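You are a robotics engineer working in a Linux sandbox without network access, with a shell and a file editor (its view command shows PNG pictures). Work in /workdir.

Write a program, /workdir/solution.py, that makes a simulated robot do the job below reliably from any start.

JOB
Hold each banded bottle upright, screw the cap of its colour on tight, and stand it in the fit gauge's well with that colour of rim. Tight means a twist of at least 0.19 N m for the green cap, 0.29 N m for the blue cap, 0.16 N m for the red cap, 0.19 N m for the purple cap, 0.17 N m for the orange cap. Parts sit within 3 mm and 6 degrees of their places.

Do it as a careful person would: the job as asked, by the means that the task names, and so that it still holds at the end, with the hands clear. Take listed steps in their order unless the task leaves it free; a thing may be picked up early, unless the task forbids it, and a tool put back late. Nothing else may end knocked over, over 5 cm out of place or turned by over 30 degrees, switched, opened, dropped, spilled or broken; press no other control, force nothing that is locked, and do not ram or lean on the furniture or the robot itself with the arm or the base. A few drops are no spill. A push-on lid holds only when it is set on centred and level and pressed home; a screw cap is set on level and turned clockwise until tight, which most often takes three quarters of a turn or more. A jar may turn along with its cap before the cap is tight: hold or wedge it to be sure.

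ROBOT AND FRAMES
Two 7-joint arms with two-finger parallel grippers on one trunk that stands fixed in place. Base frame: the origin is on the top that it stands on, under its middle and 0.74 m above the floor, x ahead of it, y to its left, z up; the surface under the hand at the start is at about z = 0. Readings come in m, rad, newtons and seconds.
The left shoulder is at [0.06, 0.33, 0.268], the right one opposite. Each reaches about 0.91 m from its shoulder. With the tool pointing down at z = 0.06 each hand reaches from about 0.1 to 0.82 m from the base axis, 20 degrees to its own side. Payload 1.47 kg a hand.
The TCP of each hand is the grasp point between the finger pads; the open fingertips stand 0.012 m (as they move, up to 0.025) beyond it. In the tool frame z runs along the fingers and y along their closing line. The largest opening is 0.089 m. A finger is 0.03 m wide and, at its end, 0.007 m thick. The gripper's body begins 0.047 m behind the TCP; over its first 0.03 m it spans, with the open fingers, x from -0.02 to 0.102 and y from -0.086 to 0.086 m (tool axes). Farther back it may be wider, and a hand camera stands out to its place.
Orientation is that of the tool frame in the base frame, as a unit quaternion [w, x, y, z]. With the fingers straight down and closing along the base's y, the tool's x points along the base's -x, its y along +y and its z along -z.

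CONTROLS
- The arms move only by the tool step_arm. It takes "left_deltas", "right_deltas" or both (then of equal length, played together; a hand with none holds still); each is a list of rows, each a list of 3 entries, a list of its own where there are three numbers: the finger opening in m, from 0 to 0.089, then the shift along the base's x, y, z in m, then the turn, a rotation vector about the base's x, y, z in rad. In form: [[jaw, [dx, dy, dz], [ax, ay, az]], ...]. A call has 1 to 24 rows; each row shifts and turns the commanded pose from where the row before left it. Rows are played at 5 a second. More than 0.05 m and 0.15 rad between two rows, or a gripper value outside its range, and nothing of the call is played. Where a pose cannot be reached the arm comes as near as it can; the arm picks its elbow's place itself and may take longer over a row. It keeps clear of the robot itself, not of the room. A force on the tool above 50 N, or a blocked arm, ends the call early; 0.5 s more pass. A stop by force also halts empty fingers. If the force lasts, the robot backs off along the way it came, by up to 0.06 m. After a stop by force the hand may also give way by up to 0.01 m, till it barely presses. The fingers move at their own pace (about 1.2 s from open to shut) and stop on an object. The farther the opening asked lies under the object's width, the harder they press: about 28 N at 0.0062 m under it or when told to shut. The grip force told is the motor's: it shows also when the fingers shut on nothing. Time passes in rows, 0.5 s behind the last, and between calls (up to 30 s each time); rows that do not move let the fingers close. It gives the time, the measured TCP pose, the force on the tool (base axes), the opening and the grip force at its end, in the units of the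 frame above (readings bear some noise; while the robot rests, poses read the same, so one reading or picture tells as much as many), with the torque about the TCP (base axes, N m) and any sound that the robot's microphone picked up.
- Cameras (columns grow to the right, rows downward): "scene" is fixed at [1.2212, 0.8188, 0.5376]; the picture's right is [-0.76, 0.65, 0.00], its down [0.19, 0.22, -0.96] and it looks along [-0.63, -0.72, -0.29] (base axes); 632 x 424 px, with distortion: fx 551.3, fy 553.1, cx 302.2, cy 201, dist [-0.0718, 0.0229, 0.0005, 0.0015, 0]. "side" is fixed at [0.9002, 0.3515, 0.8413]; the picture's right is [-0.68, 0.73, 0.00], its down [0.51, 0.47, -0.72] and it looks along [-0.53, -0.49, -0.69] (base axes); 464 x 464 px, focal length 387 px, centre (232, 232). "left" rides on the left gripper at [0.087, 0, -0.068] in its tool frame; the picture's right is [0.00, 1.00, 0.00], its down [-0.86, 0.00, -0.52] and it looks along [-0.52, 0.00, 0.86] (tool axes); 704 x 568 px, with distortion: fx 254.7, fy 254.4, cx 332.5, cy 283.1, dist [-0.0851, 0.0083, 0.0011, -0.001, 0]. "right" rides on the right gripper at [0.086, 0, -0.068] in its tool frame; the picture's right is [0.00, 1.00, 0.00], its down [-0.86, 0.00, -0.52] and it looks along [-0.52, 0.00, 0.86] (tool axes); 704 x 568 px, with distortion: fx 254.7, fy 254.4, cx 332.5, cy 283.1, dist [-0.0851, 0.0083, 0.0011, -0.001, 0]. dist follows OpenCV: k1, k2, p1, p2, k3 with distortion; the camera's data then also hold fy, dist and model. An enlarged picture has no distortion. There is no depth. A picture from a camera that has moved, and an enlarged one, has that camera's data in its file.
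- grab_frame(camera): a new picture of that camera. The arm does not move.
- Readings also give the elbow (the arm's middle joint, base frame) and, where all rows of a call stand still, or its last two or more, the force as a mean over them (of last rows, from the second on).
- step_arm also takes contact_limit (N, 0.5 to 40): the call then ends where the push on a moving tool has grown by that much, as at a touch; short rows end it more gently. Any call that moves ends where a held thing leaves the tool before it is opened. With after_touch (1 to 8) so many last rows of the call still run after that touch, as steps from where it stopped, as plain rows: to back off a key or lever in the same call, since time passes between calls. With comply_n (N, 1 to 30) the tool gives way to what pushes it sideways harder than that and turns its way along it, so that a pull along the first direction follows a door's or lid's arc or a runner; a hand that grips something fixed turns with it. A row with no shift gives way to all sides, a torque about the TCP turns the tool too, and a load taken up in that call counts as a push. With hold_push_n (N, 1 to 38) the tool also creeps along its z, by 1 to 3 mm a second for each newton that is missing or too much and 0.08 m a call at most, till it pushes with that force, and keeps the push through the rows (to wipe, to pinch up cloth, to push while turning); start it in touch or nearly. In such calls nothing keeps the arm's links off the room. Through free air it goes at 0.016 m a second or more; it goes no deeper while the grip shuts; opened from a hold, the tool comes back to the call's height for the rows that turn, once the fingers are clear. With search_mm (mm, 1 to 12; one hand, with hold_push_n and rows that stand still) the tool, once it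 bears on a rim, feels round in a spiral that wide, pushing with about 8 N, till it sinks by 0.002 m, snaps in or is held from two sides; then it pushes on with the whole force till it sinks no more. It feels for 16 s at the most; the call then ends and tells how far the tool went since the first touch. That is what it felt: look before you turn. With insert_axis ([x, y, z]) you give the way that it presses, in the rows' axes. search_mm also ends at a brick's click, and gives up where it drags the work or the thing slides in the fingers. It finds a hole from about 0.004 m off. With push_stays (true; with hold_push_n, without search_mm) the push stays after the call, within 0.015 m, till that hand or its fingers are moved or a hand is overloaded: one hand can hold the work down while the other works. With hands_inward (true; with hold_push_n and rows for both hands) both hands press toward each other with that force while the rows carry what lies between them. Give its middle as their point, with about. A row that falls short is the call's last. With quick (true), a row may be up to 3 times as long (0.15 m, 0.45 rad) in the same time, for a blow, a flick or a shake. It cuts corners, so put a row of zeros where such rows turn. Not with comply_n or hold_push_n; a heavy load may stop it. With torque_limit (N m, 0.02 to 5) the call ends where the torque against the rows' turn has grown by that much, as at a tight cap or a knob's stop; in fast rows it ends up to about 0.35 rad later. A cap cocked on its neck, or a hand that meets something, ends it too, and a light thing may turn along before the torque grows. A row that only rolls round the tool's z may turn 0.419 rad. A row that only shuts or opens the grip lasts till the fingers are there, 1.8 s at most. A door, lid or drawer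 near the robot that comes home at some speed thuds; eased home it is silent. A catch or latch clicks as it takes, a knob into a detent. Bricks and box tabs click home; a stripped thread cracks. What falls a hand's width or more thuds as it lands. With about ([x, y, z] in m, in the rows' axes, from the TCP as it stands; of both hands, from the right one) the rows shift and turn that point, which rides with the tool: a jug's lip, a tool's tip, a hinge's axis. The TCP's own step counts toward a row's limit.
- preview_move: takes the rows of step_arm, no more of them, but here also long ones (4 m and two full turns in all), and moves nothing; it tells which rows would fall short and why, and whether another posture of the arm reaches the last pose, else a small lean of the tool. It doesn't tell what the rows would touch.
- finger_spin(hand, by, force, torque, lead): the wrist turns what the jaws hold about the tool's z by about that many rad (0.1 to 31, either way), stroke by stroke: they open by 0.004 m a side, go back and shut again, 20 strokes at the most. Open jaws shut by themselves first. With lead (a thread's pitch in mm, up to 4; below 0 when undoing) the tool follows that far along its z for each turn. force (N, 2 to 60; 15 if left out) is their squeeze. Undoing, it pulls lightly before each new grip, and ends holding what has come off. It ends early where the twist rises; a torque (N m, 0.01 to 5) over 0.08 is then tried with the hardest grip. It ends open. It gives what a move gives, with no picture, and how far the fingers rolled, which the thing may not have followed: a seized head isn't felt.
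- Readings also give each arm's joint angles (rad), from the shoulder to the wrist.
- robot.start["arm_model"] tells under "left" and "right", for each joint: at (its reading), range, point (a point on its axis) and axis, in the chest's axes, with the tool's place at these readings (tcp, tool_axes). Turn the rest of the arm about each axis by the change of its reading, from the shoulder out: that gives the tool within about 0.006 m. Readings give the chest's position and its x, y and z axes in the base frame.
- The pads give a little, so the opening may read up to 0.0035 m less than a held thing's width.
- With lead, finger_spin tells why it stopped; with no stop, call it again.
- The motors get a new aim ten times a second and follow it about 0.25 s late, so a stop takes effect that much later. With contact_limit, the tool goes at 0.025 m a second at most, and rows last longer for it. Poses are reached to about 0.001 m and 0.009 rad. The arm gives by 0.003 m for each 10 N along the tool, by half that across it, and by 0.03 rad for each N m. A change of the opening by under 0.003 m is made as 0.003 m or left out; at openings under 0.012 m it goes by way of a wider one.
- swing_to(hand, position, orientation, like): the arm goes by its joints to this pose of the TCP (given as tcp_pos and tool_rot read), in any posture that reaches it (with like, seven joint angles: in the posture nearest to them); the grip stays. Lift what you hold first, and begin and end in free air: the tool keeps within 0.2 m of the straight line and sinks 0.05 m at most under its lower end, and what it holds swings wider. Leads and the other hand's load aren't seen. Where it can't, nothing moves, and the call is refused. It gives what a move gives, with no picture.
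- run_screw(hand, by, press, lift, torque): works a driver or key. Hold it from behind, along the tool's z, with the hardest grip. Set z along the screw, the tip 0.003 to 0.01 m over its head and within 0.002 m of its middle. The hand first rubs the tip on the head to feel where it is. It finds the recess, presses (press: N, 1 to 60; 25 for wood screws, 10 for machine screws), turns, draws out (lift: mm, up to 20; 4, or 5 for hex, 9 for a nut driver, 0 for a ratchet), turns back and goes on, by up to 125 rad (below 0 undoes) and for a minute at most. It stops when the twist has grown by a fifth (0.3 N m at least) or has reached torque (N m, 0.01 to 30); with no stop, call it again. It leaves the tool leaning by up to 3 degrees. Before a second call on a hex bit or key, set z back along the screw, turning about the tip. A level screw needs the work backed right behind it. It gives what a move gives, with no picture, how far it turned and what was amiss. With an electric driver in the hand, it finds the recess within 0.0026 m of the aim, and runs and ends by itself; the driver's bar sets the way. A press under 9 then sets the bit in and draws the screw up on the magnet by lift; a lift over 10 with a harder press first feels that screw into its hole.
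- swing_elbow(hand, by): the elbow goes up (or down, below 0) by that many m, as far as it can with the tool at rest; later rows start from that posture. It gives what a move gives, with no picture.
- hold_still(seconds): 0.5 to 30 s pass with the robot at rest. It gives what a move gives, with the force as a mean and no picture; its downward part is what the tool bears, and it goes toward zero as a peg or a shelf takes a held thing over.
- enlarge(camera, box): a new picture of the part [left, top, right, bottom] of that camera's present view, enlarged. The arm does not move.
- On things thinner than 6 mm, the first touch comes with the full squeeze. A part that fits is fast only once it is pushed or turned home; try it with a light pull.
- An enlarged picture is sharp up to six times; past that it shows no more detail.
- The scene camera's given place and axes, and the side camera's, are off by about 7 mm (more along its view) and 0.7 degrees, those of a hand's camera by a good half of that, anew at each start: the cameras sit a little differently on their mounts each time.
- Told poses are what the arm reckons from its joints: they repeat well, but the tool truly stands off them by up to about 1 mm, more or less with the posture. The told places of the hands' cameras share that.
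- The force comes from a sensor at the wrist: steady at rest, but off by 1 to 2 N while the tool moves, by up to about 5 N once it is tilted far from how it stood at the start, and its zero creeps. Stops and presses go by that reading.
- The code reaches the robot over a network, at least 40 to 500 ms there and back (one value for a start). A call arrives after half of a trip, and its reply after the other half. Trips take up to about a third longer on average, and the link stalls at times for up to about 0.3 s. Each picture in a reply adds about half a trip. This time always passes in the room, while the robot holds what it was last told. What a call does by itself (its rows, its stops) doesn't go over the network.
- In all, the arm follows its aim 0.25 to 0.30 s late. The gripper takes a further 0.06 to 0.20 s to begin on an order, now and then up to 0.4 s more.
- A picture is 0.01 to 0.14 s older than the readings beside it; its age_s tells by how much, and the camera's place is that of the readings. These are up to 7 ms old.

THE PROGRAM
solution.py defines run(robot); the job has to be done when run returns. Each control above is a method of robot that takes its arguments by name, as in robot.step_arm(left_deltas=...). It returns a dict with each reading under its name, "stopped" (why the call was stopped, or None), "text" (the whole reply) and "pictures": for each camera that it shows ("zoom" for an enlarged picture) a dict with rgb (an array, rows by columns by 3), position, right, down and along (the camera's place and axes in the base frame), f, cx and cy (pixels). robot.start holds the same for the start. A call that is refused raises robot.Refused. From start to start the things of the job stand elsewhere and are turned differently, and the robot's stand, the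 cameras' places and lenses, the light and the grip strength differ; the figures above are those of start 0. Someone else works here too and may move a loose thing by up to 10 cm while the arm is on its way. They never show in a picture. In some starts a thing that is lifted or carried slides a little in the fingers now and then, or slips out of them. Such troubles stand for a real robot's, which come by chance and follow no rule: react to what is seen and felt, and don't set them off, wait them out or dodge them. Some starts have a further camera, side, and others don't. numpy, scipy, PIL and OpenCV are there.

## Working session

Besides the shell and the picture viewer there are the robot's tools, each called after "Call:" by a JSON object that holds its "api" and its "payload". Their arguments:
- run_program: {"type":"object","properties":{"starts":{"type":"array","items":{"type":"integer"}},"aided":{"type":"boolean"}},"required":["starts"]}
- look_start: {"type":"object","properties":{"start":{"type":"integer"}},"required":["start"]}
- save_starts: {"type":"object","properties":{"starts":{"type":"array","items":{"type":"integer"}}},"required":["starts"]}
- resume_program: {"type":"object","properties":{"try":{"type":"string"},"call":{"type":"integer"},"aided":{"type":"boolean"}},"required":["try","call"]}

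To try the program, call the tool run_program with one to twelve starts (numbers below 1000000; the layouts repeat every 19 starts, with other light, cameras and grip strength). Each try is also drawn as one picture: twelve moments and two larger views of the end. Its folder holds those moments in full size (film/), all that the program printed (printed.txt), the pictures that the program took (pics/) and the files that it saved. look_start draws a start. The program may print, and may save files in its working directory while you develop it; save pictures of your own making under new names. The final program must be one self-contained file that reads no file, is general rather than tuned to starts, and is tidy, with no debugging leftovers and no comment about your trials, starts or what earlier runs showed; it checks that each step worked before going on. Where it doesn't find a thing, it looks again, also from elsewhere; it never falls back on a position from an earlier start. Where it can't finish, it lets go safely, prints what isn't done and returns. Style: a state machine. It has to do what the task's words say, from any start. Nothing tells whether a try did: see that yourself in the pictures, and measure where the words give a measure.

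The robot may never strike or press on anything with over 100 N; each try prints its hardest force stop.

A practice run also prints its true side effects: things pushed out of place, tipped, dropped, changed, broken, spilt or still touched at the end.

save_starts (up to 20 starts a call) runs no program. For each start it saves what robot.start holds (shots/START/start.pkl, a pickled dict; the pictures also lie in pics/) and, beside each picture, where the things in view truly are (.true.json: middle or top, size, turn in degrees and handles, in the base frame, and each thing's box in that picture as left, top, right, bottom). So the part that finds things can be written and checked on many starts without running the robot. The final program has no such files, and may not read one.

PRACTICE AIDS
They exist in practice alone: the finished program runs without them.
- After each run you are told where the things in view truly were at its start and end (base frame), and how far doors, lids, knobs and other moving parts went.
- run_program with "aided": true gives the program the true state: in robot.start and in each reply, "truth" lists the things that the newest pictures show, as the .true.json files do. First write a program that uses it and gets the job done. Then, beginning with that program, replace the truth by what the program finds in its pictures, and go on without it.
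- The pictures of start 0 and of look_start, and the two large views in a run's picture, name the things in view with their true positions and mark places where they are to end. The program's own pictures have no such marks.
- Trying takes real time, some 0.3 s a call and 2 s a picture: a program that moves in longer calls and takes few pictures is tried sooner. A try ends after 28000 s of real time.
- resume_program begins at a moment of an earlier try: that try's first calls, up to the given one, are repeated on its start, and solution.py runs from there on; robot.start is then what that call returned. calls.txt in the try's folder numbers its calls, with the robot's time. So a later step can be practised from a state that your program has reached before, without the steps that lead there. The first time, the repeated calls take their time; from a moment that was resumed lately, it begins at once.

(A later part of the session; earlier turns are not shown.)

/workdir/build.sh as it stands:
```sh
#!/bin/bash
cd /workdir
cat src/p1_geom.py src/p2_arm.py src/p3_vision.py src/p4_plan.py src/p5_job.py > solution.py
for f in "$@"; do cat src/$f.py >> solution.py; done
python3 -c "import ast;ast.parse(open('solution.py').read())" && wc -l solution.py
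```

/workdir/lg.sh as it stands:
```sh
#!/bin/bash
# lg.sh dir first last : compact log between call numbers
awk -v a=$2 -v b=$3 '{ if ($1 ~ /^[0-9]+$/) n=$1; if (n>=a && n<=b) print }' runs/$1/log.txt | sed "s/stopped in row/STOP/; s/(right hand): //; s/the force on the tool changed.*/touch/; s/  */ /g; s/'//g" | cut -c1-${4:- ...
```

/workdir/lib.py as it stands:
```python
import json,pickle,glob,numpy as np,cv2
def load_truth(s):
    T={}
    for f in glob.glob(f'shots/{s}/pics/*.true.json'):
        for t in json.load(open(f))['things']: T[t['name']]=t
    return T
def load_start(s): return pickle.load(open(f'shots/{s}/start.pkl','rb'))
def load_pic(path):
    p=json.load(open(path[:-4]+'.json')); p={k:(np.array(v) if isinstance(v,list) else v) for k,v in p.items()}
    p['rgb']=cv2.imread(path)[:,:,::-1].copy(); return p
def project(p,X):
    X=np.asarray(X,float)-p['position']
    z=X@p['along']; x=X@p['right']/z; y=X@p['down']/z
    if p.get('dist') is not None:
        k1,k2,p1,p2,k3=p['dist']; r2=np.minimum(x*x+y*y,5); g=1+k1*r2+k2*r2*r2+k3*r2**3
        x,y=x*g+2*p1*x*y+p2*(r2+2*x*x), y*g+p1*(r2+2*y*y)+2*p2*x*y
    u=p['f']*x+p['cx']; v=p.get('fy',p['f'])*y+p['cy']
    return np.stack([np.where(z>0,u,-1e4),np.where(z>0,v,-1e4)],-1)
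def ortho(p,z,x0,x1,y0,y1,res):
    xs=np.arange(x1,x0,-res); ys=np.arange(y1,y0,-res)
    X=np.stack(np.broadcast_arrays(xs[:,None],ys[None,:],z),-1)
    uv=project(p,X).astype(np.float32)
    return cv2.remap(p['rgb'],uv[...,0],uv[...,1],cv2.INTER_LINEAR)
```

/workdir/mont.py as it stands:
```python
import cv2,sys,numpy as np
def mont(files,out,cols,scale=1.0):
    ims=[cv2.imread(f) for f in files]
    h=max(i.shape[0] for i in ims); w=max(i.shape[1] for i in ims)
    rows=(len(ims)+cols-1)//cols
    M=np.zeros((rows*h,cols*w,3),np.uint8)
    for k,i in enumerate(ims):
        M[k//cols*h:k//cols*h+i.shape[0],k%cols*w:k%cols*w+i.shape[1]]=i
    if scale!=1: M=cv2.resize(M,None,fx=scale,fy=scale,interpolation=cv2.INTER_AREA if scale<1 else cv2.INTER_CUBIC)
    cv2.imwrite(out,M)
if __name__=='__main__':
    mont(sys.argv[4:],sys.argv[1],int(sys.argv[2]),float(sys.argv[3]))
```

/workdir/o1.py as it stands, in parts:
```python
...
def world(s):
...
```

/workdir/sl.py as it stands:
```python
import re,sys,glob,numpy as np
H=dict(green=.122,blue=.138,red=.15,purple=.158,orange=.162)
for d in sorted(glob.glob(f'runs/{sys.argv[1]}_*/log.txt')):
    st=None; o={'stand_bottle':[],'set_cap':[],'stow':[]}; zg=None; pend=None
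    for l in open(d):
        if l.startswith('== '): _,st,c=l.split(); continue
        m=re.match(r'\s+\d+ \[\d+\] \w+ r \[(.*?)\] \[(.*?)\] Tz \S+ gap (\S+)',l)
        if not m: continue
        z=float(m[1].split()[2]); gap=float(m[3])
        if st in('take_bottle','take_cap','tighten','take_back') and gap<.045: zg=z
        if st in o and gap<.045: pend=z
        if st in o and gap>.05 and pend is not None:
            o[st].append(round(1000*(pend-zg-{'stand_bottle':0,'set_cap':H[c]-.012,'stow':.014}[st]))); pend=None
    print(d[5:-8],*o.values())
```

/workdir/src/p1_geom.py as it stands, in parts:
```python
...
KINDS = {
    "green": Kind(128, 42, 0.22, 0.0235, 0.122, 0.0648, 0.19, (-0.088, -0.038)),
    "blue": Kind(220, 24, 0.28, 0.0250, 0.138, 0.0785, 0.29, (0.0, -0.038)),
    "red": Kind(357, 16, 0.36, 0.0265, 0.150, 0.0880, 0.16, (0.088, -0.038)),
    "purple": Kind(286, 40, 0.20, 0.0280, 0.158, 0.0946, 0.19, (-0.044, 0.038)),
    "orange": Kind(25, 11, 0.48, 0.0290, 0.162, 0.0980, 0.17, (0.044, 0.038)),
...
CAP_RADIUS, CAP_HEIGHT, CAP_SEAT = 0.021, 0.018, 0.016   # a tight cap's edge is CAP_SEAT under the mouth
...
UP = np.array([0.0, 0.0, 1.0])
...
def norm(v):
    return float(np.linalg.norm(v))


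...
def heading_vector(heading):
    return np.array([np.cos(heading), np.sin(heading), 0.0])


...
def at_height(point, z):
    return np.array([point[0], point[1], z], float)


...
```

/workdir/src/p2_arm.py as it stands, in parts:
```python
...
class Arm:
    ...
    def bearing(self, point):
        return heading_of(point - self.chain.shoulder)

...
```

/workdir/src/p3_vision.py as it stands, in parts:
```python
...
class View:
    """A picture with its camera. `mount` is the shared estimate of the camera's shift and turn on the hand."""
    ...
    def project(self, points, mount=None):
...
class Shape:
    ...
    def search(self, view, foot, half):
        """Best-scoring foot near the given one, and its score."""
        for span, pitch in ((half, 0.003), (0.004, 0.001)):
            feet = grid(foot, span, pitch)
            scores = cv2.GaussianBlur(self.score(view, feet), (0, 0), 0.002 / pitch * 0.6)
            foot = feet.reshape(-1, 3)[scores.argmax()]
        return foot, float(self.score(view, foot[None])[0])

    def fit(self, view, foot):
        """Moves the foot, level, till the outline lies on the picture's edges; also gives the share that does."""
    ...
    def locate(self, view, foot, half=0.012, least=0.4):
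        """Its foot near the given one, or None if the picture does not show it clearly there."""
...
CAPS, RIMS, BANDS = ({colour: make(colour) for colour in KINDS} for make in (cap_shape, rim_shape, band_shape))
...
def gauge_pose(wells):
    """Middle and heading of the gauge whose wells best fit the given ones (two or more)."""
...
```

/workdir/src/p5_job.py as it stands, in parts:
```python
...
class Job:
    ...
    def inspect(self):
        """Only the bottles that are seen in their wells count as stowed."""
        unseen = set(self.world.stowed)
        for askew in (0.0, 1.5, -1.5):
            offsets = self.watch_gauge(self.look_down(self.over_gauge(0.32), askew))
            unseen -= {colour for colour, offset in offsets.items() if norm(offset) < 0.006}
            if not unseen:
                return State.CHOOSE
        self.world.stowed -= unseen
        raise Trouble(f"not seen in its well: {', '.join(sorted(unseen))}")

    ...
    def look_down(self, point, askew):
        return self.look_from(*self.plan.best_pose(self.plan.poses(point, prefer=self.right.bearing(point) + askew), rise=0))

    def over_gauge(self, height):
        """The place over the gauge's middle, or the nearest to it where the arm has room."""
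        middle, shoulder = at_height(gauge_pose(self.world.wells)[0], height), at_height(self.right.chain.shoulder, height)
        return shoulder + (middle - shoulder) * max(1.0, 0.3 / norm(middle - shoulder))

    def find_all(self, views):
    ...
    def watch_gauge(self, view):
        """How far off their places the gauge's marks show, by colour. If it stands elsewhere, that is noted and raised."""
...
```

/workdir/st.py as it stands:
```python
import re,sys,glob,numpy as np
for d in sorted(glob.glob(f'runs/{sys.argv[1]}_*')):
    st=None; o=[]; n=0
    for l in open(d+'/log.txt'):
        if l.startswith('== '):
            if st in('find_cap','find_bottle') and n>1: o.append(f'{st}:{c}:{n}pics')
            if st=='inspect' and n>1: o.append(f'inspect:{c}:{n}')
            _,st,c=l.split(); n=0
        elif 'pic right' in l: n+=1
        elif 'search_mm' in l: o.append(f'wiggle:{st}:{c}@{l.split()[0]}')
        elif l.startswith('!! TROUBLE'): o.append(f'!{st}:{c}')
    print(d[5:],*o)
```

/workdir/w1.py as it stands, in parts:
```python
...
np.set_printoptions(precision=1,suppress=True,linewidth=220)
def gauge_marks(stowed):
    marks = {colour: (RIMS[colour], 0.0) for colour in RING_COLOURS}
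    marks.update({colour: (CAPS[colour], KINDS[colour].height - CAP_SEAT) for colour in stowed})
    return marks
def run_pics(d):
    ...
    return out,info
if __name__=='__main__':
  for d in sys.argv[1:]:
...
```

View /workdir/runs/017_start59/film.png

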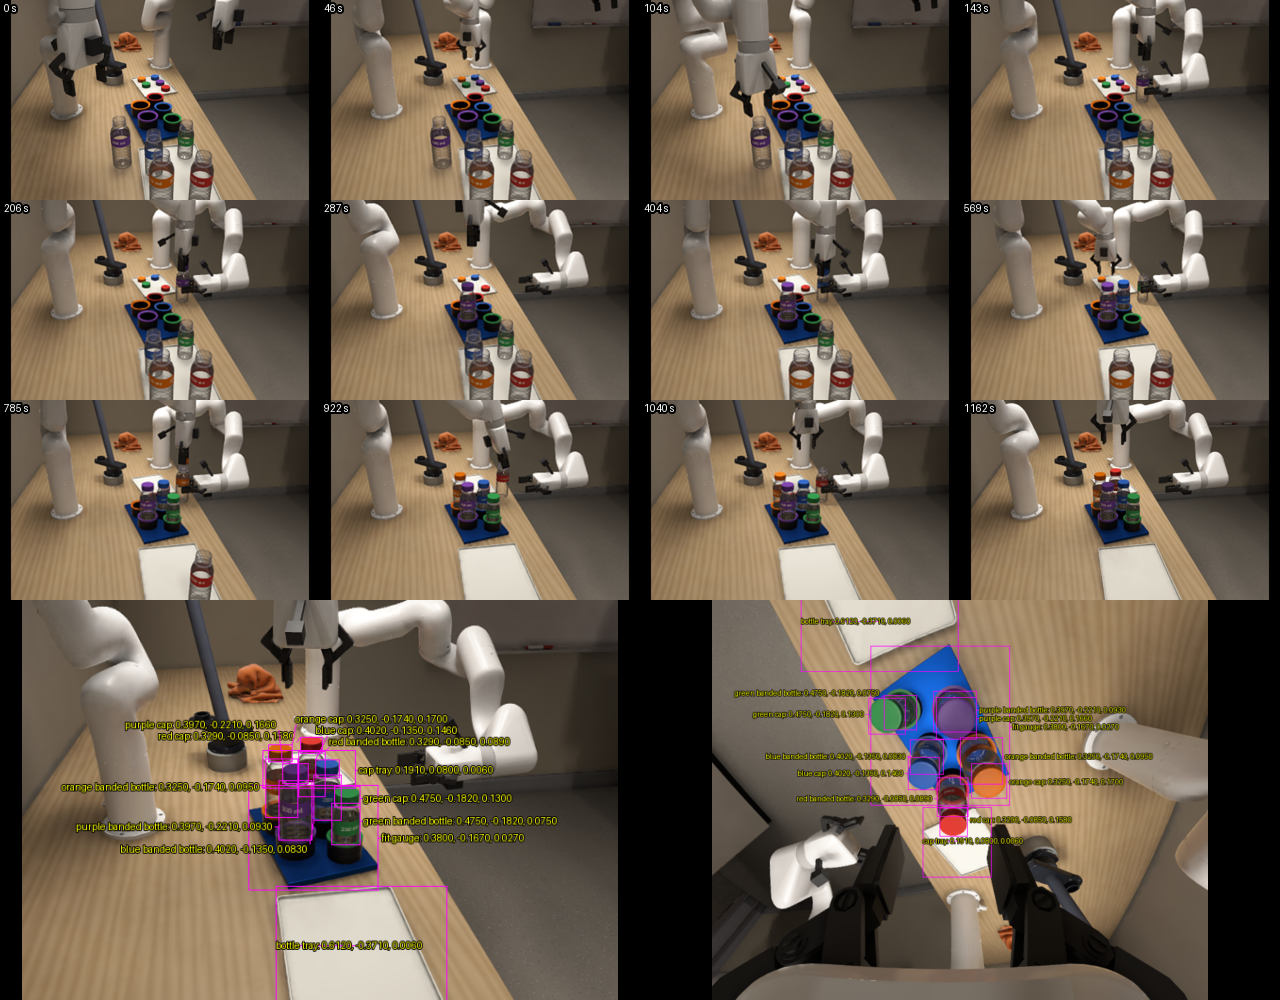

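```bash
cd /workdir && for d in 017_start59 017_start62; do s=$(ls runs/$d/pics/*_scene.png | sed 's/.*\///; s/_.*//' | sort -n | tail -1); echo $d $s; ls runs/$d/pics/*_right.png | sed 's/.*\///; s/_.*//' | sort -n | awk -v s=$s '$1>s-15 && $1<s+60' | tr '\n' ' '; echo; done; ./lg.sh 017_start59 498 504 170;  ./lg.sh 017_start62 486 492 170; grep -A1 -n "belief" runs/017_start59/log.txt | grep belief | tail -2;  grep belief runs/017_start62/log.txt | tail -2
```

```text
017_start59 555
551 556 586 591 594 
017_start62 542
538 543 569 574 577 
 498 [972] step_ r [0.3802 0.0347 0.2238] [-0.4 0.3 -0.5] Tz -0.02 gap 0.054 j7 1.63 
 499 [974] swing r [0.2689 0.0737 0.2241] [0.1 0. 0. ] Tz -0.02 gap 0.054 j7 0.26 
 500 [980] step_ r [0.2697 0.0738 0.0911] [-0.5 -0.3 0.2] Tz -0.03 gap 0.054 j7 0.30 {contact_limit: 8} 
 501 pic right
 belief [0.2693 0.0728 0.004 ] truth None
== take_cap red
 502 [982] step_ r [0.2691 0.0726 0.0566] [ 0. -0.1 -0.1] Tz -0.02 gap 0.054 j7 0.33 
 503 [984] step_ r [0.2695 0.0727 0.0305] [-0.2 0.1 0.1] Tz -0.03 gap 0.054 j7 0.35 {contact_limit: 4} 
 504 [986] step_ r [0.2695 0.0727 0.0306] [-0.2 0. 0.1] Tz -0.03 gap 0.0 j7 0.35 
!! TROUBLE the jaws did not find the cap (gap 0.0000)
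 486 [920] step_ r [ 0.4526 -0.0212 0.224 ] [-0.4 -0.2 -1.4] Tz 0.01 gap 0.0537 j7 1.28 
 487 [923] swing r [0.2312 0.077 0.2241] [-0.6 -0.3 -1.1] Tz 0.0 gap 0.0537 j7 -0.01 
 488 [929] step_ r [0.2323 0.077 0.0908] [-0.4 0. -1.3] Tz 0.01 gap 0.0537 j7 0.01 {contact_limit: 8} 
 489 pic right
 belief [0.2317 0.0769 0.004 ] truth None
== take_cap blue
 490 [930] step_ r [0.2315 0.0769 0.0556] [-0.7 0. -0.8] Tz 0.01 gap 0.0537 j7 0.02 
 491 [932] step_ r [0.2311 0.077 0.0315] [-0.7 -0.1 -1. ] Tz 0.01 gap 0.0537 j7 0.03 {contact_limit: 4} 
 492 [934] step_ r [0.2316 0.0767 0.0315] [-0.5 0. -1.1] Tz 0.0 gap 0.0 j7 0.04 
!! TROUBLE the jaws did not find the cap (gap 0.0000)
621:   belief [0.3801 0.0337 0.15  ] truth None
634:   belief [0.1931 0.0465 0.004 ] truth None
   belief [ 0.4521 -0.022   0.138 ] truth None
   belief [0.2816 0.0239 0.004 ] truth None
```

```bash
cd /workdir && python3 mont.py v/m.png 4 0.45 runs/017_start59/pics/{551,556}_right.png runs/017_start62/pics/{538,543}_right.png
```

```text
(no output)
```

View /workdir/v/m.png

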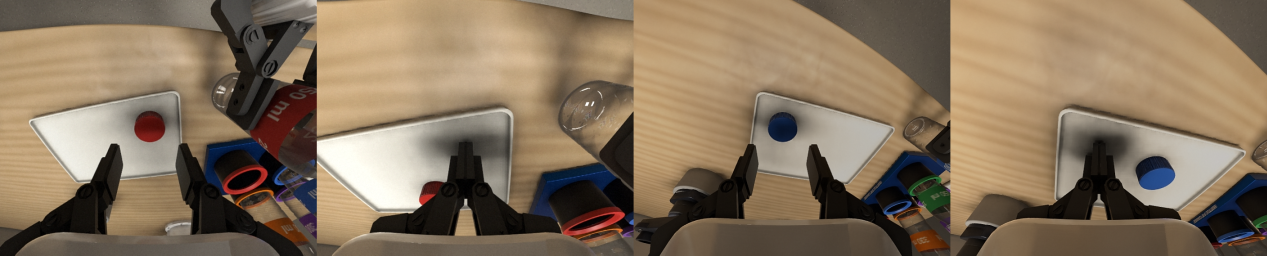

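```bash
cd /workdir && cat > w13.py <<'EOF'
import pickle,re,sys,glob
from numpy import array
exec(open('w1.py').read().split("if __name__")[0].replace("def gauge_marks","def _gm"))
np.set_printoptions(precision=1,suppress=True,linewidth=220)
for d in sys.argv[1:]:
    pics,(mount,bottles,caps,wells)=run_pics(d)
    for f,state,col,n,stowed in pics:
        if state=='inspect':
            v=View(load_pic(f),mount); o=[]
            for c in stowed+[col]:
                p=wells[c]+(KINDS[c].height-CAP_SEAT)*UP
                foot,sc=CAPS[c].search(v,p,.012); f2,sh=CAPS[c].fit(v,foot); ok=CAPS[c].locate(v,p) is not None
                if not ok or norm(f2-p)>.004: o.append(f'{c} sc {sc:.2f} share {sh:.2f} off {norm(f2-p)*1000:.1f} px {v.project(p).round()}')
            if o: print(d,f.split('/')[-1],col,n,o)
EOF
python3 w13.py 017_start5{7,8,9} 017_start6{0,1,2,3,4,5,6}
```

```text
017_start59 273_right.png blue 0 ['blue sc 0.41 share 0.38 off 1.2 px [312. 190.]']
017_start59 276_right.png blue 1 ['blue sc 0.39 share 0.12 off 22.9 px [366. 206.]']
017_start59 383_right.png green 0 ['blue sc 0.46 share 0.42 off 1.0 px [312. 192.]']
017_start59 386_right.png green 1 ['blue sc 0.45 share 0.10 off 14.3 px [366. 207.]']
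017_start59 491_right.png orange 0 ['blue sc 0.47 share 0.19 off 7.4 px [312. 191.]']
017_start59 495_right.png orange 1 ['blue sc 0.45 share 0.17 off 15.3 px [365. 206.]']
017_start59 648_right.png red 0 ['blue sc 0.50 share 0.19 off 7.6 px [310. 191.]']
017_start59 652_right.png red 1 ['blue sc 0.45 share 0.15 off 15.2 px [365. 207.]']
017_start60 384_right.png green 0 ['blue sc 0.60 share 0.40 off 3.7 px [359. 197.]']
017_start60 594_right.png red 0 ['blue sc 0.62 share 0.35 off 3.9 px [357. 198.]']
017_start66 169_right.png blue 0 ['blue sc 0.55 share 0.31 off 4.1 px [364. 226.]']
017_start66 296_right.png purple 0 ['blue sc 0.57 share 0.38 off 3.5 px [365. 226.]']
```

```bash
cd /workdir && cat > ed.py <<'EOF'
def sub(path,a,b):
    s=open(path).read(); assert s.count(a)==1,(path,a,s.count(a)); open(path,'w').write(s.replace(a,b))
P1,P2,P3,P4,P5='src/p1_geom.py','src/p2_arm.py','src/p3_vision.py','src/p4_plan.py','src/p5_job.py'
EOF
python3 - <<'EOF'
from ed import *
sub(P5,'''        """Only the bottles that are seen in their wells count as stowed."""
        unseen = set(self.world.stowed)
        for askew in (0.0, 1.5, -1.5):
            offsets = self.watch_gauge(self.look_down(self.over_gauge(0.32), askew))
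''','''        """Only the bottles that are seen in their wells count as stowed.

        The first look is from over the larger wells: there the blue cap shows against wood, not against the blue plate.
        """
        unseen, first = set(self.world.stowed), gauge_pose(self.world.wells)[1] + np.pi / 2
        for heading in first + np.array([0.0, 0.8, -0.8, np.pi]):
            point = self.over_gauge(0.3, 0.03 * heading_vector(heading))
            offsets = self.watch_gauge(self.look_down(point, heading - self.right.bearing(point)))
''')
sub(P5,'''    def over_gauge(self, height):
        """The place over the gauge's middle, or the nearest to it where the arm has room."""
        middle, shoulder = at_height(gauge_pose(self.world.wells)[0], height), at_height(self.right.chain.shoulder, height)
        return shoulder + (middle - shoulder) * max(1.0, 0.3 / norm(middle - shoulder))
''','''    def over_gauge(self, height, shift=0.0):
        """The place over the gauge's middle, shifted, or the nearest to it where the arm has room."""
        shoulder = at_height(self.right.chain.shoulder, height)
        reach = at_height(gauge_pose(self.world.wells)[0] + shift, height) - shoulder
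        return shoulder + reach * max(1.0, 0.3 / norm(reach))
''')
EOF
./build.sh dev_log
```

```text
1457 solution.py
```

Call:
{"api": "run_program", "payload": {"starts": [67,68,69,70,71,72,73,74,75,77,78,79], "aided": false}}

```text
start 67: the program ran to its end; ended at 1068 s after 538 calls; force stops 0; side effects: none; picture: runs/018_start67/film.png
truly, at the start (base frame, m): fit gauge middle [0.566, -0.293, 0.027], turned 51.0 degrees; green banded bottle middle [0.726, -0.419, 0.065], turned 135.0 degrees; blue banded bottle middle [0.797, -0.585, 0.073], turned 44.0 degrees; red banded bottle middle [0.894, -0.479, 0.075], turned 43.0 degrees; purple banded bottle middle [0.64, -0.604, 0.079], turned 148.0 degrees; orange banded bottle middle [0.747, -0.512, 0.085], turned 75.0 degrees; green cap middle [0.285, -0.084, 0.013], turned 54.0 degrees; blue cap middle [0.271, 0.016, 0.013], turned 54.0 degrees; red cap middle [0.384, -0.067, 0.013], turned 54.0 degrees; purple cap middle [0.328, -0.026, 0.013], turned 54.0 degrees; orange cap middle [0.229, -0.042, 0.013], turned 54.0 degrees; cap tray middle [0.306, -0.055, 0.006], turned 144.0 degrees
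truly, at the end (base frame, m): fit gauge middle [0.566, -0.293, 0.027], turned 51.0 degrees; green banded bottle middle [0.542, -0.387, 0.075], turned -139.0 degrees; blue banded bottle middle [0.596, -0.317, 0.083], turned -162.0 degrees; red banded bottle middle [0.649, -0.249, 0.089], turned -105.0 degrees; purple banded bottle middle [0.51, -0.303, 0.093], turned 166.0 degrees; orange banded bottle middle [0.562, -0.235, 0.095], turned -12.0 degrees; green cap middle [0.542, -0.387, 0.13], turned -106.0 degrees; blue cap middle [0.596, -0.317, 0.146], turned 133.0 degrees; red cap middle [0.649, -0.249, 0.158], turned 111.0 degrees; purple cap middle [0.51, -0.303, 0.166], turned 113.0 degrees; orange cap middle [0.562, -0.235, 0.17], turned -39.0 degrees; cap tray middle [0.306, -0.055, 0.006], turned 144.0 degrees; bottle tray middle [0.753, -0.513, 0.006], turned 135.0 degrees
green: tightened to 0.32 N m and standing in its well
blue: tightened to 0.45 N m and standing in its well
red: tightened to 0.26 N m and standing in its well
purple: tightened to 0.30 N m and standing in its well
orange: tightened to 0.27 N m and standing in its well

start 68: the program ran to its end; ended at 1205 s after 529 calls; force stops 0; side effects: none; picture: runs/018_start68/film.png
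truly, at the start (base frame, m): fit gauge middle [0.415, -0.276, 0.027], turned -154.0 degrees; green banded bottle middle [0.631, -0.358, 0.065], turned 142.0 degrees; blue banded bottle middle [0.722, -0.537, 0.073], turned 50.0 degrees; red banded bottle middle [0.783, -0.463, 0.079], turned -151.0 degrees; purple banded bottle middle [0.588, -0.465, 0.083], turned -96.0 degrees; orange banded bottle middle [0.636, -0.577, 0.081], turned -118.0 degrees; green cap middle [0.26, -0.008, 0.013], turned 44.0 degrees; blue cap middle [0.263, 0.093, 0.013], turned 44.0 degrees; red cap middle [0.36, -0.008, 0.013], turned 44.0 degrees; purple cap middle [0.311, 0.042, 0.013], turned 44.0 degrees; orange cap middle [0.211, 0.043, 0.013], turned 44.0 degrees; cap tray middle [0.285, 0.017, 0.006], turned 134.0 degrees; bottle tray middle [0.67, -0.448, 0.006], turned 142.0 degrees
truly, at the end (base frame, m): fit gauge middle [0.415, -0.276, 0.027], turned -154.0 degrees; green banded bottle middle [0.477, -0.204, 0.075], turned 1.0 degrees; blue banded bottle middle [0.4, -0.242, 0.083], turned -4.0 degrees; red banded bottle middle [0.321, -0.28, 0.089], turned -149.0 degrees; purple banded bottle middle [0.473, -0.291, 0.093], turned 65.0 degrees; orange banded bottle middle [0.393, -0.328, 0.095], turned -44.0 degrees; green cap middle [0.477, -0.204, 0.13], turned -91.0 degrees; blue cap middle [0.4, -0.242, 0.146], turned -24.0 degrees; red cap middle [0.321, -0.28, 0.158], turned -52.0 degrees; purple cap middle [0.473, -0.291, 0.166], turned -95.0 degrees; orange cap middle [0.393, -0.328, 0.17], turned 95.0 degrees; cap tray middle [0.285, 0.017, 0.006], turned 134.0 degrees; bottle tray middle [0.67, -0.448, 0.006], turned 142.0 degrees
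green: tightened to 0.30 N m and standing in its well
blue: tightened to 0.41 N m and standing in its well
red: tightened to 0.27 N m and standing in its well
purple: tightened to 0.29 N m and standing in its well
orange: tightened to 0.26 N m and standing in its well

start 69: the program ran to its end; ended at 1037 s after 537 calls; force stops 0; side effects: none; picture: runs/018_start69/film.png
truly, at the start (base frame, m): fit gauge middle [0.475, -0.357, 0.027], turned -23.0 degrees; green banded bottle middle [0.726, -0.419, 0.065], turned 135.0 degrees; blue banded bottle middle [0.81, -0.593, 0.073], turned -133.0 degrees; red banded bottle middle [0.803, -0.48, 0.079], turned -58.0 degrees; purple banded bottle middle [0.691, -0.511, 0.083], turned 135.0 degrees; orange banded bottle middle [0.65, -0.599, 0.081], turned -76.0 degrees; green cap middle [0.263, -0.08, 0.013], turned 21.0 degrees; blue cap middle [0.305, 0.012, 0.013], turned 21.0 degrees; red cap middle [0.355, -0.119, 0.013], turned 21.0 degrees; purple cap middle [0.33, -0.053, 0.013], turned 21.0 degrees; orange cap middle [0.237, -0.014, 0.013], turned 21.0 degrees; cap tray middle [0.296, -0.067, 0.006], turned 111.0 degrees
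truly, at the end (base frame, m): fit gauge middle [0.475, -0.357, 0.027], turned -23.0 degrees; green banded bottle middle [0.379, -0.357, 0.075], turned 119.0 degrees; blue banded bottle middle [0.461, -0.392, 0.083], turned -88.0 degrees; red banded bottle middle [0.542, -0.428, 0.089], turned 82.0 degrees; purple banded bottle middle [0.45, -0.307, 0.093], turned 75.0 degrees; orange banded bottle middle [0.529, -0.341, 0.095], turned 150.0 degrees; green cap middle [0.379, -0.357, 0.13], turned 83.0 degrees; blue cap middle [0.461, -0.392, 0.146], turned 9.0 degrees; red cap middle [0.542, -0.428, 0.158], turned 150.0 degrees; purple cap middle [0.45, -0.307, 0.166], turned -64.0 degrees; orange cap middle [0.529, -0.341, 0.17], turned -144.0 degrees; cap tray middle [0.296, -0.067, 0.006], turned 111.0 degrees; bottle tray middle [0.753, -0.513, 0.006], turned 135.0 degrees
green: tightened to 0.31 N m and standing in its well
blue: tightened to 0.42 N m and standing in its well
red: tightened to 0.27 N m and standing in its well
purple: tightened to 0.28 N m and standing in its well
orange: tightened to 0.28 N m and standing in its well

start 70: the program ran to its end; ended at 1211 s after 542 calls; force stops 0; side effects: none; picture: runs/018_start70/film.png
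truly, at the start (base frame, m): fit gauge middle [0.507, -0.315, 0.027], turned -145.0 degrees; green banded bottle middle [0.729, -0.415, 0.065], turned 140.0 degrees; blue banded bottle middle [0.687, -0.645, 0.069], turned 124.0 degrees; red banded bottle middle [0.874, -0.526, 0.079], turned 22.0 degrees; purple banded bottle middle [0.702, -0.508, 0.083], turned 140.0 degrees; orange banded bottle middle [0.626, -0.585, 0.081], turned 40.0 degrees; green cap middle [0.291, -0.087, 0.013], turned 45.0 degrees; blue cap middle [0.292, 0.013, 0.013], turned 45.0 degrees; red cap middle [0.391, -0.086, 0.013], turned 45.0 degrees; purple cap middle [0.342, -0.036, 0.013], turned 45.0 degrees; orange cap middle [0.241, -0.038, 0.013], turned 45.0 degrees; cap tray middle [0.316, -0.062, 0.006], turned 135.0 degrees
truly, at the end (base frame, m): fit gauge middle [0.507, -0.315, 0.027], turned -145.0 degrees; green banded bottle middle [0.558, -0.233, 0.075], turned 11.0 degrees; blue banded bottle middle [0.486, -0.284, 0.083], turned 88.0 degrees; red banded bottle middle [0.412, -0.336, 0.089], turned 43.0 degrees; purple banded bottle middle [0.565, -0.321, 0.093], turned -57.0 degrees; orange banded bottle middle [0.494, -0.372, 0.095], turned 123.0 degrees; green cap middle [0.558, -0.233, 0.13], turned -127.0 degrees; blue cap middle [0.486, -0.284, 0.146], turned -63.0 degrees; red cap middle [0.412, -0.336, 0.158], turned 46.0 degrees; purple cap middle [0.565, -0.321, 0.166], turned 160.0 degrees; orange cap middle [0.494, -0.372, 0.17], turned 178.0 degrees; cap tray middle [0.316, -0.062, 0.006], turned 135.0 degrees; bottle tray middle [0.764, -0.505, 0.006], turned 140.0 degrees
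green: tightened to 0.28 N m and standing in its well
blue: tightened to 0.43 N m and standing in its well
red: tightened to 0.28 N m and standing in its well
purple: tightened to 0.29 N m and standing in its well
orange: tightened to 0.26 N m and standing in its well

start 71: the program ran to its end; ended at 988 s after 527 calls; force stops 0; side effects: none; picture: runs/018_start71/film.png
truly, at the start (base frame, m): fit gauge middle [0.295, -0.122, 0.027], turned 49.0 degrees; green banded bottle middle [0.485, -0.196, 0.065], turned 137.0 degrees; blue banded bottle middle [0.57, -0.387, 0.073], turned 58.0 degrees; red banded bottle middle [0.605, -0.187, 0.075], turned -32.0 degrees; purple banded bottle middle [0.431, -0.379, 0.079], turned -21.0 degrees; orange banded bottle middle [0.534, -0.264, 0.085], turned 43.0 degrees; green cap middle [0.147, 0.088, 0.013], turned 59.0 degrees; blue cap middle [0.124, 0.186, 0.013], turned 59.0 degrees; red cap middle [0.244, 0.115, 0.013], turned 59.0 degrees; purple cap middle [0.184, 0.15, 0.013], turned 59.0 degrees; orange cap middle [0.087, 0.124, 0.013], turned 59.0 degrees; bottle tray middle [0.516, -0.288, 0.006], turned 137.0 degrees; cap tray middle [0.166, 0.119, 0.006], turned 149.0 degrees
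truly, at the end (base frame, m): fit gauge middle [0.295, -0.122, 0.027], turned 49.0 degrees; green banded bottle middle [0.264, -0.214, 0.075], turned 15.0 degrees; blue banded bottle middle [0.321, -0.147, 0.083], turned -161.0 degrees; red banded bottle middle [0.382, -0.082, 0.089], turned 130.0 degrees; purple banded bottle middle [0.236, -0.128, 0.093], turned -20.0 degrees; orange banded bottle middle [0.296, -0.064, 0.095], turned -56.0 degrees; green cap middle [0.264, -0.214, 0.13], turned -146.0 degrees; blue cap middle [0.321, -0.147, 0.146], turned -167.0 degrees; red cap middle [0.382, -0.082, 0.158], turned 167.0 degrees; purple cap middle [0.236, -0.128, 0.166], turned 16.0 degrees; orange cap middle [0.296, -0.064, 0.17], turned -54.0 degrees; cap tray middle [0.166, 0.119, 0.006], turned 149.0 degrees; bottle tray middle [0.516, -0.288, 0.006], turned 137.0 degrees
green: tightened to 0.33 N m and standing in its well
blue: tightened to 0.41 N m and standing in its well
red: tightened to 0.25 N m and standing in its well
purple: tightened to 0.30 N m and standing in its well
orange: tightened to 0.27 N m and standing in its well

start 72: the program ran to its end; ended at 1103 s after 534 calls; force stops 0; side effects: none; picture: runs/018_start72/film.png
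truly, at the start (base frame, m): fit gauge middle [0.325, -0.158, 0.027], turned 34.0 degrees; green banded bottle middle [0.585, -0.278, 0.065], turned 135.0 degrees; blue banded bottle middle [0.684, -0.446, 0.073], turned -67.0 degrees; red banded bottle middle [0.645, -0.321, 0.079], turned -74.0 degrees; purple banded bottle middle [0.524, -0.356, 0.083], turned -61.0 degrees; orange banded bottle middle [0.536, -0.503, 0.081], turned 67.0 degrees; green cap middle [0.167, 0.037, 0.013], turned 56.0 degrees; blue cap middle [0.148, 0.136, 0.013], turned 56.0 degrees; red cap middle [0.265, 0.058, 0.013], turned 56.0 degrees; purple cap middle [0.207, 0.097, 0.013], turned 56.0 degrees; orange cap middle [0.109, 0.076, 0.013], turned 56.0 degrees; cap tray middle [0.187, 0.067, 0.006], turned 146.0 degrees; bottle tray middle [0.612, -0.371, 0.006], turned 135.0 degrees
truly, at the end (base frame, m): fit gauge middle [0.325, -0.158, 0.027], turned 34.0 degrees; green banded bottle middle [0.274, -0.241, 0.075], turned 2.0 degrees; blue banded bottle middle [0.348, -0.19, 0.083], turned 33.0 degrees; red banded bottle middle [0.419, -0.138, 0.089], turned 94.0 degrees; purple banded bottle middle [0.269, -0.151, 0.093], turned -71.0 degrees; orange banded bottle middle [0.34, -0.103, 0.095], turned -39.0 degrees; green cap middle [0.274, -0.241, 0.13], turned -121.0 degrees; blue cap middle [0.348, -0.19, 0.146], turned 135.0 degrees; red cap middle [0.419, -0.138, 0.158], turned 143.0 degrees; purple cap middle [0.269, -0.151, 0.166], turned 8.0 degrees; orange cap middle [0.34, -0.103, 0.17], turned -6.0 degrees; cap tray middle [0.187, 0.067, 0.006], turned 146.0 degrees
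green: tightened to 0.30 N m and standing in its well
blue: tightened to 0.44 N m and standing in its well
red: tightened to 0.26 N m and standing in its well
purple: tightened to 0.31 N m and standing in its well
orange: tightened to 0.28 N m and standing in its well

start 73: the program ran to its end; ended at 993 s after 533 calls; force stops 0; side effects: none; picture: runs/018_start73/film.png
truly, at the start (base frame, m): fit gauge middle [0.414, -0.177, 0.027], turned -131.0 degrees; green banded bottle middle [0.585, -0.278, 0.065], turned 135.0 degrees; blue banded bottle middle [0.674, -0.431, 0.073], turned -127.0 degrees; red banded bottle middle [0.601, -0.369, 0.079], turned -128.0 degrees; purple banded bottle middle [0.519, -0.455, 0.079], turned -38.0 degrees; orange banded bottle middle [0.767, -0.352, 0.081], turned -104.0 degrees; green cap middle [0.156, 0.047, 0.013], turned 41.0 degrees; blue cap middle [0.165, 0.147, 0.013], turned 41.0 degrees; red cap middle [0.256, 0.041, 0.013], turned 41.0 degrees; purple cap middle [0.211, 0.094, 0.013], turned 41.0 degrees; orange cap middle [0.11, 0.1, 0.013], turned 41.0 degrees; bottle tray middle [0.612, -0.371, 0.006], turned 135.0 degrees; cap tray middle [0.183, 0.071, 0.006], turned 131.0 degrees
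truly, at the end (base frame, m): fit gauge middle [0.414, -0.177, 0.027], turned -131.0 degrees; green banded bottle middle [0.443, -0.086, 0.075], turned -27.0 degrees; blue banded bottle middle [0.385, -0.152, 0.083], turned -129.0 degrees; red banded bottle middle [0.328, -0.217, 0.089], turned -112.0 degrees; purple banded bottle middle [0.471, -0.169, 0.093], turned 143.0 degrees; orange banded bottle middle [0.415, -0.237, 0.095], turned -25.0 degrees; green cap middle [0.443, -0.086, 0.13], turned -136.0 degrees; blue cap middle [0.385, -0.152, 0.146], turned 39.0 degrees; red cap middle [0.328, -0.217, 0.158], turned 58.0 degrees; purple cap middle [0.471, -0.169, 0.166], turned -174.0 degrees; orange cap middle [0.415, -0.237, 0.17], turned 107.0 degrees; cap tray middle [0.183, 0.071, 0.006], turned 131.0 degrees; bottle tray middle [0.612, -0.371, 0.006], turned 135.0 degrees
green: tightened to 0.30 N m and standing in its well
blue: tightened to 0.42 N m and standing in its well
red: tightened to 0.28 N m and standing in its well
purple: tightened to 0.29 N m and standing in its well
orange: tightened to 0.27 N m and standing in its well

start 74: the program ran to its end; ended at 1096 s after 553 calls; force stops 0; side effects: none; picture: runs/018_start74/film.png
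truly, at the start (base frame, m): fit gauge middle [0.321, -0.22, 0.027], turned 122.0 degrees; green banded bottle middle [0.585, -0.278, 0.065], turned 135.0 degrees; blue banded bottle middle [0.781, -0.362, 0.069], turned -121.0 degrees; red banded bottle middle [0.549, -0.502, 0.075], turned -40.0 degrees; purple banded bottle middle [0.573, -0.378, 0.083], turned -65.0 degrees; orange banded bottle middle [0.658, -0.345, 0.085], turned 133.0 degrees; green cap middle [0.147, 0.052, 0.013], turned 58.0 degrees; blue cap middle [0.125, 0.15, 0.013], turned 58.0 degrees; red cap middle [0.244, 0.077, 0.013], turned 58.0 degrees; purple cap middle [0.185, 0.113, 0.013], turned 58.0 degrees; orange cap middle [0.087, 0.089, 0.013], turned 58.0 degrees; bottle tray middle [0.612, -0.371, 0.006], turned 135.0 degrees; cap tray middle [0.166, 0.083, 0.006], turned 148.0 degrees
truly, at the end (base frame, m): fit gauge middle [0.321, -0.22, 0.027], turned 122.0 degrees; green banded bottle middle [0.401, -0.275, 0.075], turned -97.0 degrees; blue banded bottle middle [0.355, -0.201, 0.083], turned 104.0 degrees; red banded bottle middle [0.308, -0.127, 0.089], turned -110.0 degrees; purple banded bottle middle [0.312, -0.277, 0.093], turned 15.0 degrees; orange banded bottle middle [0.267, -0.203, 0.095], turned 135.0 degrees; green cap middle [0.401, -0.275, 0.13], turned 109.0 degrees; blue cap middle [0.355, -0.201, 0.146], turned -89.0 degrees; red cap middle [0.308, -0.127, 0.158], turned -30.0 degrees; purple cap middle [0.312, -0.277, 0.166], turned 98.0 degrees; orange cap middle [0.267, -0.203, 0.17], turned 74.0 degrees; cap tray middle [0.166, 0.083, 0.006], turned 148.0 degrees; bottle tray middle [0.612, -0.371, 0.006], turned 135.0 degrees
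green: tightened to 0.28 N m and standing in its well
blue: tightened to 0.40 N m and standing in its well
red: tightened to 0.27 N m and standing in its well
purple: tightened to 0.29 N m and standing in its well
orange: tightened to 0.27 N m and standing in its well

start 75: the program ran to its end; ended at 1028 s after 531 calls; force stops 0; side effects: none; picture: runs/018_start75/film.png
truly, at the start (base frame, m): fit gauge middle [0.333, -0.12, 0.027], turned 61.0 degrees; green banded bottle middle [0.514, -0.207, 0.065], turned 135.0 degrees; blue banded bottle middle [0.447, -0.407, 0.069], turned -34.0 degrees; red banded bottle middle [0.625, -0.317, 0.079], turned -87.0 degrees; purple banded bottle middle [0.484, -0.327, 0.083], turned 111.0 degrees; orange banded bottle middle [0.573, -0.414, 0.085], turned -125.0 degrees; green cap middle [0.111, 0.078, 0.013], turned 47.0 degrees; blue cap middle [0.109, 0.178, 0.013], turned 47.0 degrees; red cap middle [0.211, 0.083, 0.013], turned 47.0 degrees; purple cap middle [0.16, 0.131, 0.013], turned 47.0 degrees; orange cap middle [0.06, 0.125, 0.013], turned 47.0 degrees; bottle tray middle [0.541, -0.301, 0.006], turned 135.0 degrees; cap tray middle [0.136, 0.104, 0.006], turned 137.0 degrees
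truly, at the end (base frame, m): fit gauge middle [0.333, -0.12, 0.027], turned 61.0 degrees; green banded bottle middle [0.324, -0.216, 0.075], turned -168.0 degrees; blue banded bottle middle [0.365, -0.137, 0.083], turned 73.0 degrees; red banded bottle middle [0.409, -0.063, 0.089], turned 89.0 degrees; purple banded bottle middle [0.278, -0.14, 0.093], turned 130.0 degrees; orange banded bottle middle [0.319, -0.063, 0.095], turned 158.0 degrees; green cap middle [0.324, -0.216, 0.13], turned -164.0 degrees; blue cap middle [0.365, -0.137, 0.146], turned -96.0 degrees; red cap middle [0.409, -0.063, 0.158], turned -137.0 degrees; purple cap middle [0.278, -0.14, 0.166], turned 41.0 degrees; orange cap middle [0.319, -0.063, 0.17], turned -60.0 degrees; cap tray middle [0.136, 0.104, 0.006], turned 137.0 degrees; bottle tray middle [0.541, -0.301, 0.006], turned 135.0 degrees
green: tightened to 0.29 N m and standing in its well
blue: tightened to 0.41 N m and standing in its well
red: tightened to 0.25 N m and standing in its well
purple: tightened to 0.33 N m and standing in its well
orange: tightened to 0.26 N m and standing in its well

start 77: the program ran to its end; ended at 1016 s after 527 calls; force stops 0; side effects: none; picture: runs/018_start77/film.png
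truly, at the start (base frame, m): fit gauge middle [0.349, -0.199, 0.027], turned 120.0 degrees; green banded bottle middle [0.585, -0.278, 0.065], turned 135.0 degrees; blue banded bottle middle [0.706, -0.381, 0.073], turned -64.0 degrees; red banded bottle middle [0.664, -0.245, 0.075], turned 49.0 degrees; purple banded bottle middle [0.538, -0.384, 0.083], turned -75.0 degrees; orange banded bottle middle [0.642, -0.474, 0.085], turned 146.0 degrees; green cap middle [0.156, 0.064, 0.013], turned 55.0 degrees; blue cap middle [0.14, 0.163, 0.013], turned 55.0 degrees; red cap middle [0.255, 0.082, 0.013], turned 55.0 degrees; purple cap middle [0.197, 0.122, 0.013], turned 55.0 degrees; orange cap middle [0.099, 0.104, 0.013], turned 55.0 degrees; bottle tray middle [0.612, -0.371, 0.006], turned 135.0 degrees; cap tray middle [0.177, 0.093, 0.006], turned 145.0 degrees
truly, at the end (base frame, m): fit gauge middle [0.349, -0.199, 0.027], turned 120.0 degrees; green banded bottle middle [0.426, -0.258, 0.075], turned -90.0 degrees; blue banded bottle middle [0.383, -0.182, 0.083], turned 168.0 degrees; red banded bottle middle [0.339, -0.104, 0.089], turned -50.0 degrees; purple banded bottle middle [0.338, -0.255, 0.093], turned -7.0 degrees; orange banded bottle middle [0.294, -0.179, 0.095], turned 138.0 degrees; green cap middle [0.426, -0.258, 0.13], turned 143.0 degrees; blue cap middle [0.383, -0.182, 0.146], turned -88.0 degrees; red cap middle [0.339, -0.104, 0.158], turned -92.0 degrees; purple cap middle [0.338, -0.255, 0.166], turned 84.0 degrees; orange cap middle [0.294, -0.179, 0.17], turned 18.0 degrees; cap tray middle [0.177, 0.093, 0.006], turned 145.0 degrees; bottle tray middle [0.612, -0.371, 0.006], turned 135.0 degrees
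green: tightened to 0.29 N m and standing in its well
blue: tightened to 0.44 N m and standing in its well
red: tightened to 0.25 N m and standing in its well
purple: tightened to 0.29 N m and standing in its well
orange: tightened to 0.26 N m and standing in its well

start 78: the program ran to its end; ended at 1059 s after 529 calls; force stops 0; side effects: none; picture: runs/018_start78/film.png
truly, at the start (base frame, m): fit gauge middle [0.38, -0.167, 0.027], turned 147.0 degrees; green banded bottle middle [0.585, -0.278, 0.065], turned 135.0 degrees; blue banded bottle middle [0.551, -0.393, 0.073], turned -59.0 degrees; red banded bottle middle [0.705, -0.41, 0.079], turned 1.0 degrees; purple banded bottle middle [0.451, -0.417, 0.079], turned -89.0 degrees; orange banded bottle middle [0.633, -0.472, 0.085], turned -3.0 degrees; green cap middle [0.171, 0.05, 0.013], turned 57.0 degrees; blue cap middle [0.151, 0.148, 0.013], turned 57.0 degrees; red cap middle [0.269, 0.072, 0.013], turned 57.0 degrees; purple cap middle [0.21, 0.11, 0.013], turned 57.0 degrees; orange cap middle [0.113, 0.087, 0.013], turned 57.0 degrees; bottle tray middle [0.612, -0.371, 0.006], turned 135.0 degrees; cap tray middle [0.191, 0.08, 0.006], turned 147.0 degrees
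truly, at the end (base frame, m): fit gauge middle [0.38, -0.167, 0.027], turned 147.0 degrees; green banded bottle middle [0.475, -0.184, 0.075], turned -68.0 degrees; blue banded bottle middle [0.402, -0.136, 0.083], turned 178.0 degrees; red banded bottle middle [0.329, -0.088, 0.089], turned -61.0 degrees; purple banded bottle middle [0.397, -0.223, 0.093], turned 20.0 degrees; orange banded bottle middle [0.323, -0.173, 0.095], turned 3.0 degrees; green cap middle [0.475, -0.184, 0.13], turned 169.0 degrees; blue cap middle [0.402, -0.136, 0.146], turned -96.0 degrees; red cap middle [0.329, -0.088, 0.158], turned 6.0 degrees; purple cap middle [0.397, -0.223, 0.166], turned -148.0 degrees; orange cap middle [0.323, -0.173, 0.17], turned 35.0 degrees; cap tray middle [0.191, 0.08, 0.006], turned 147.0 degrees; bottle tray middle [0.612, -0.371, 0.006], turned 135.0 degrees
green: tightened to 0.32 N m and standing in its well
blue: tightened to 0.41 N m and standing in its well
red: tightened to 0.27 N m and standing in its well
purple: tightened to 0.30 N m and standing in its well
orange: tightened to 0.26 N m and standing in its well

start 79: the program ran to its end; ended at 1043 s after 522 calls; force stops 0; side effects: none; picture: runs/018_start79/film.png
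truly, at the start (base frame, m): fit gauge middle [0.363, -0.114, 0.027], turned 87.0 degrees; green banded bottle middle [0.545, -0.245, 0.065], turned 136.0 degrees; blue banded bottle middle [0.465, -0.433, 0.069], turned 131.0 degrees; red banded bottle middle [0.573, -0.387, 0.079], turned 167.0 degrees; purple banded bottle middle [0.494, -0.311, 0.083], turned 126.0 degrees; orange banded bottle middle [0.536, -0.479, 0.081], turned -165.0 degrees; green cap middle [0.128, 0.07, 0.013], turned 38.0 degrees; blue cap middle [0.141, 0.169, 0.013], turned 38.0 degrees; red cap middle [0.227, 0.059, 0.013], turned 38.0 degrees; purple cap middle [0.184, 0.114, 0.013], turned 38.0 degrees; orange cap middle [0.085, 0.125, 0.013], turned 38.0 degrees; cap tray middle [0.156, 0.092, 0.006], turned 128.0 degrees
truly, at the end (base frame, m): fit gauge middle [0.363, -0.114, 0.027], turned 87.0 degrees; green banded bottle middle [0.397, -0.204, 0.075], turned -132.0 degrees; blue banded bottle middle [0.402, -0.117, 0.083], turned -41.0 degrees; red banded bottle middle [0.408, -0.029, 0.089], turned 50.0 degrees; purple banded bottle middle [0.324, -0.156, 0.093], turned 161.0 degrees; orange banded bottle middle [0.329, -0.069, 0.095], turned 159.0 degrees; green cap middle [0.397, -0.204, 0.13], turned 114.0 degrees; blue cap middle [0.402, -0.117, 0.146], turned -160.0 degrees; red cap middle [0.408, -0.029, 0.158], turned -76.0 degrees; purple cap middle [0.324, -0.156, 0.166], turned 55.0 degrees; orange cap middle [0.329, -0.069, 0.17], turned -35.0 degrees; cap tray middle [0.156, 0.092, 0.006], turned 128.0 degrees; bottle tray middle [0.574, -0.338, 0.006], turned 136.0 degrees
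green: tightened to 0.29 N m and standing in its well
blue: tightened to 0.43 N m and standing in its well
red: tightened to 0.26 N m and standing in its well
purple: tightened to 0.29 N m and standing in its well
orange: tightened to 0.27 N m and standing in its well
```

```bash
cd /workdir && python3 st.py 018; python3 sl.py '018'; python3 w13.py $(ls runs | grep ^018); grep -h "heard" runs/01[78]*/log.txt | cut -c1-160 | head; grep -h -o "\['right hand out of reach.\{0,90\}\|\['left hand out of reach.\{0,90\}" runs/01[78]*/log.txt | sort | uniq -c | head; awk 'length>120' src/p*.py | wc -l; awk '{print length}' src/p*.py | sort -n | tail -1
```

```text
018_start67 wiggle:set_cap:green@193 wiggle:set_cap:blue@389
018_start68
018_start69 wiggle:set_cap:orange@94 wiggle:set_cap:purple@195 wiggle:set_cap:blue@491
018_start70 wiggle:set_cap:purple@196
018_start71
018_start72
018_start73 wiggle:set_cap:green@188
018_start74
018_start75 wiggle:set_cap:orange@384
018_start77
018_start78 wiggle:set_cap:green@278
018_start79
018_start67 [0, -4, -4, -4, 0] [-3, -2, -3, -2, -3] [0, 0, 0, 0, 0]
018_start68 [-4, -4, 0, -4, -2] [-10, -2, -7, -2, -2] [0, 0, 0, 0, 0]
018_start69 [0, -4, -4, -4, -4] [-2, -2, -2, -2, -2] [0, 0, 0, 0, 0]
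018_start70 [0, -2, -4, 0, -4] [-6, -6, -2, -3, -3] [0, 0, 0, 0, 0]
018_start71 [0, -4, -4, -4, 0] [-2, -6, -3, -3, -3] [0, 0, 0, 0, 0]
018_start72 [-4, 0, -4, -4, -4] [-3, -3, -3, -3, -3] [0, 0, 0, 0, 0]
018_start73 [0, -4, -4, -4, 3] [-3, -2, -2, -2, -2] [0, 0, 0, 0, 0]
018_start74 [-4, 0, -4, -4, 0] [-2, -1, -3, -2, -2] [0, 0, 0, 0, 0]
018_start75 [0, -4, -4, -4, -4] [-3, -3, -3, -3, -3] [0, 0, 0, 0, 0]
018_start77 [-4, -4, -4, 0, -4] [-2, -2, -3, -3, -3] [0, 0, 0, 0, 0]
018_start78 [0, -4, -4, -4, -4] [-2, -2, -3, -3, -4] [0, 0, 0, 0, 0]
018_start79 [0, -4, -4, 0, -4] [-3, -2, -3, -3, -6] [0, 0, 0, 0, 0]
22
131
```

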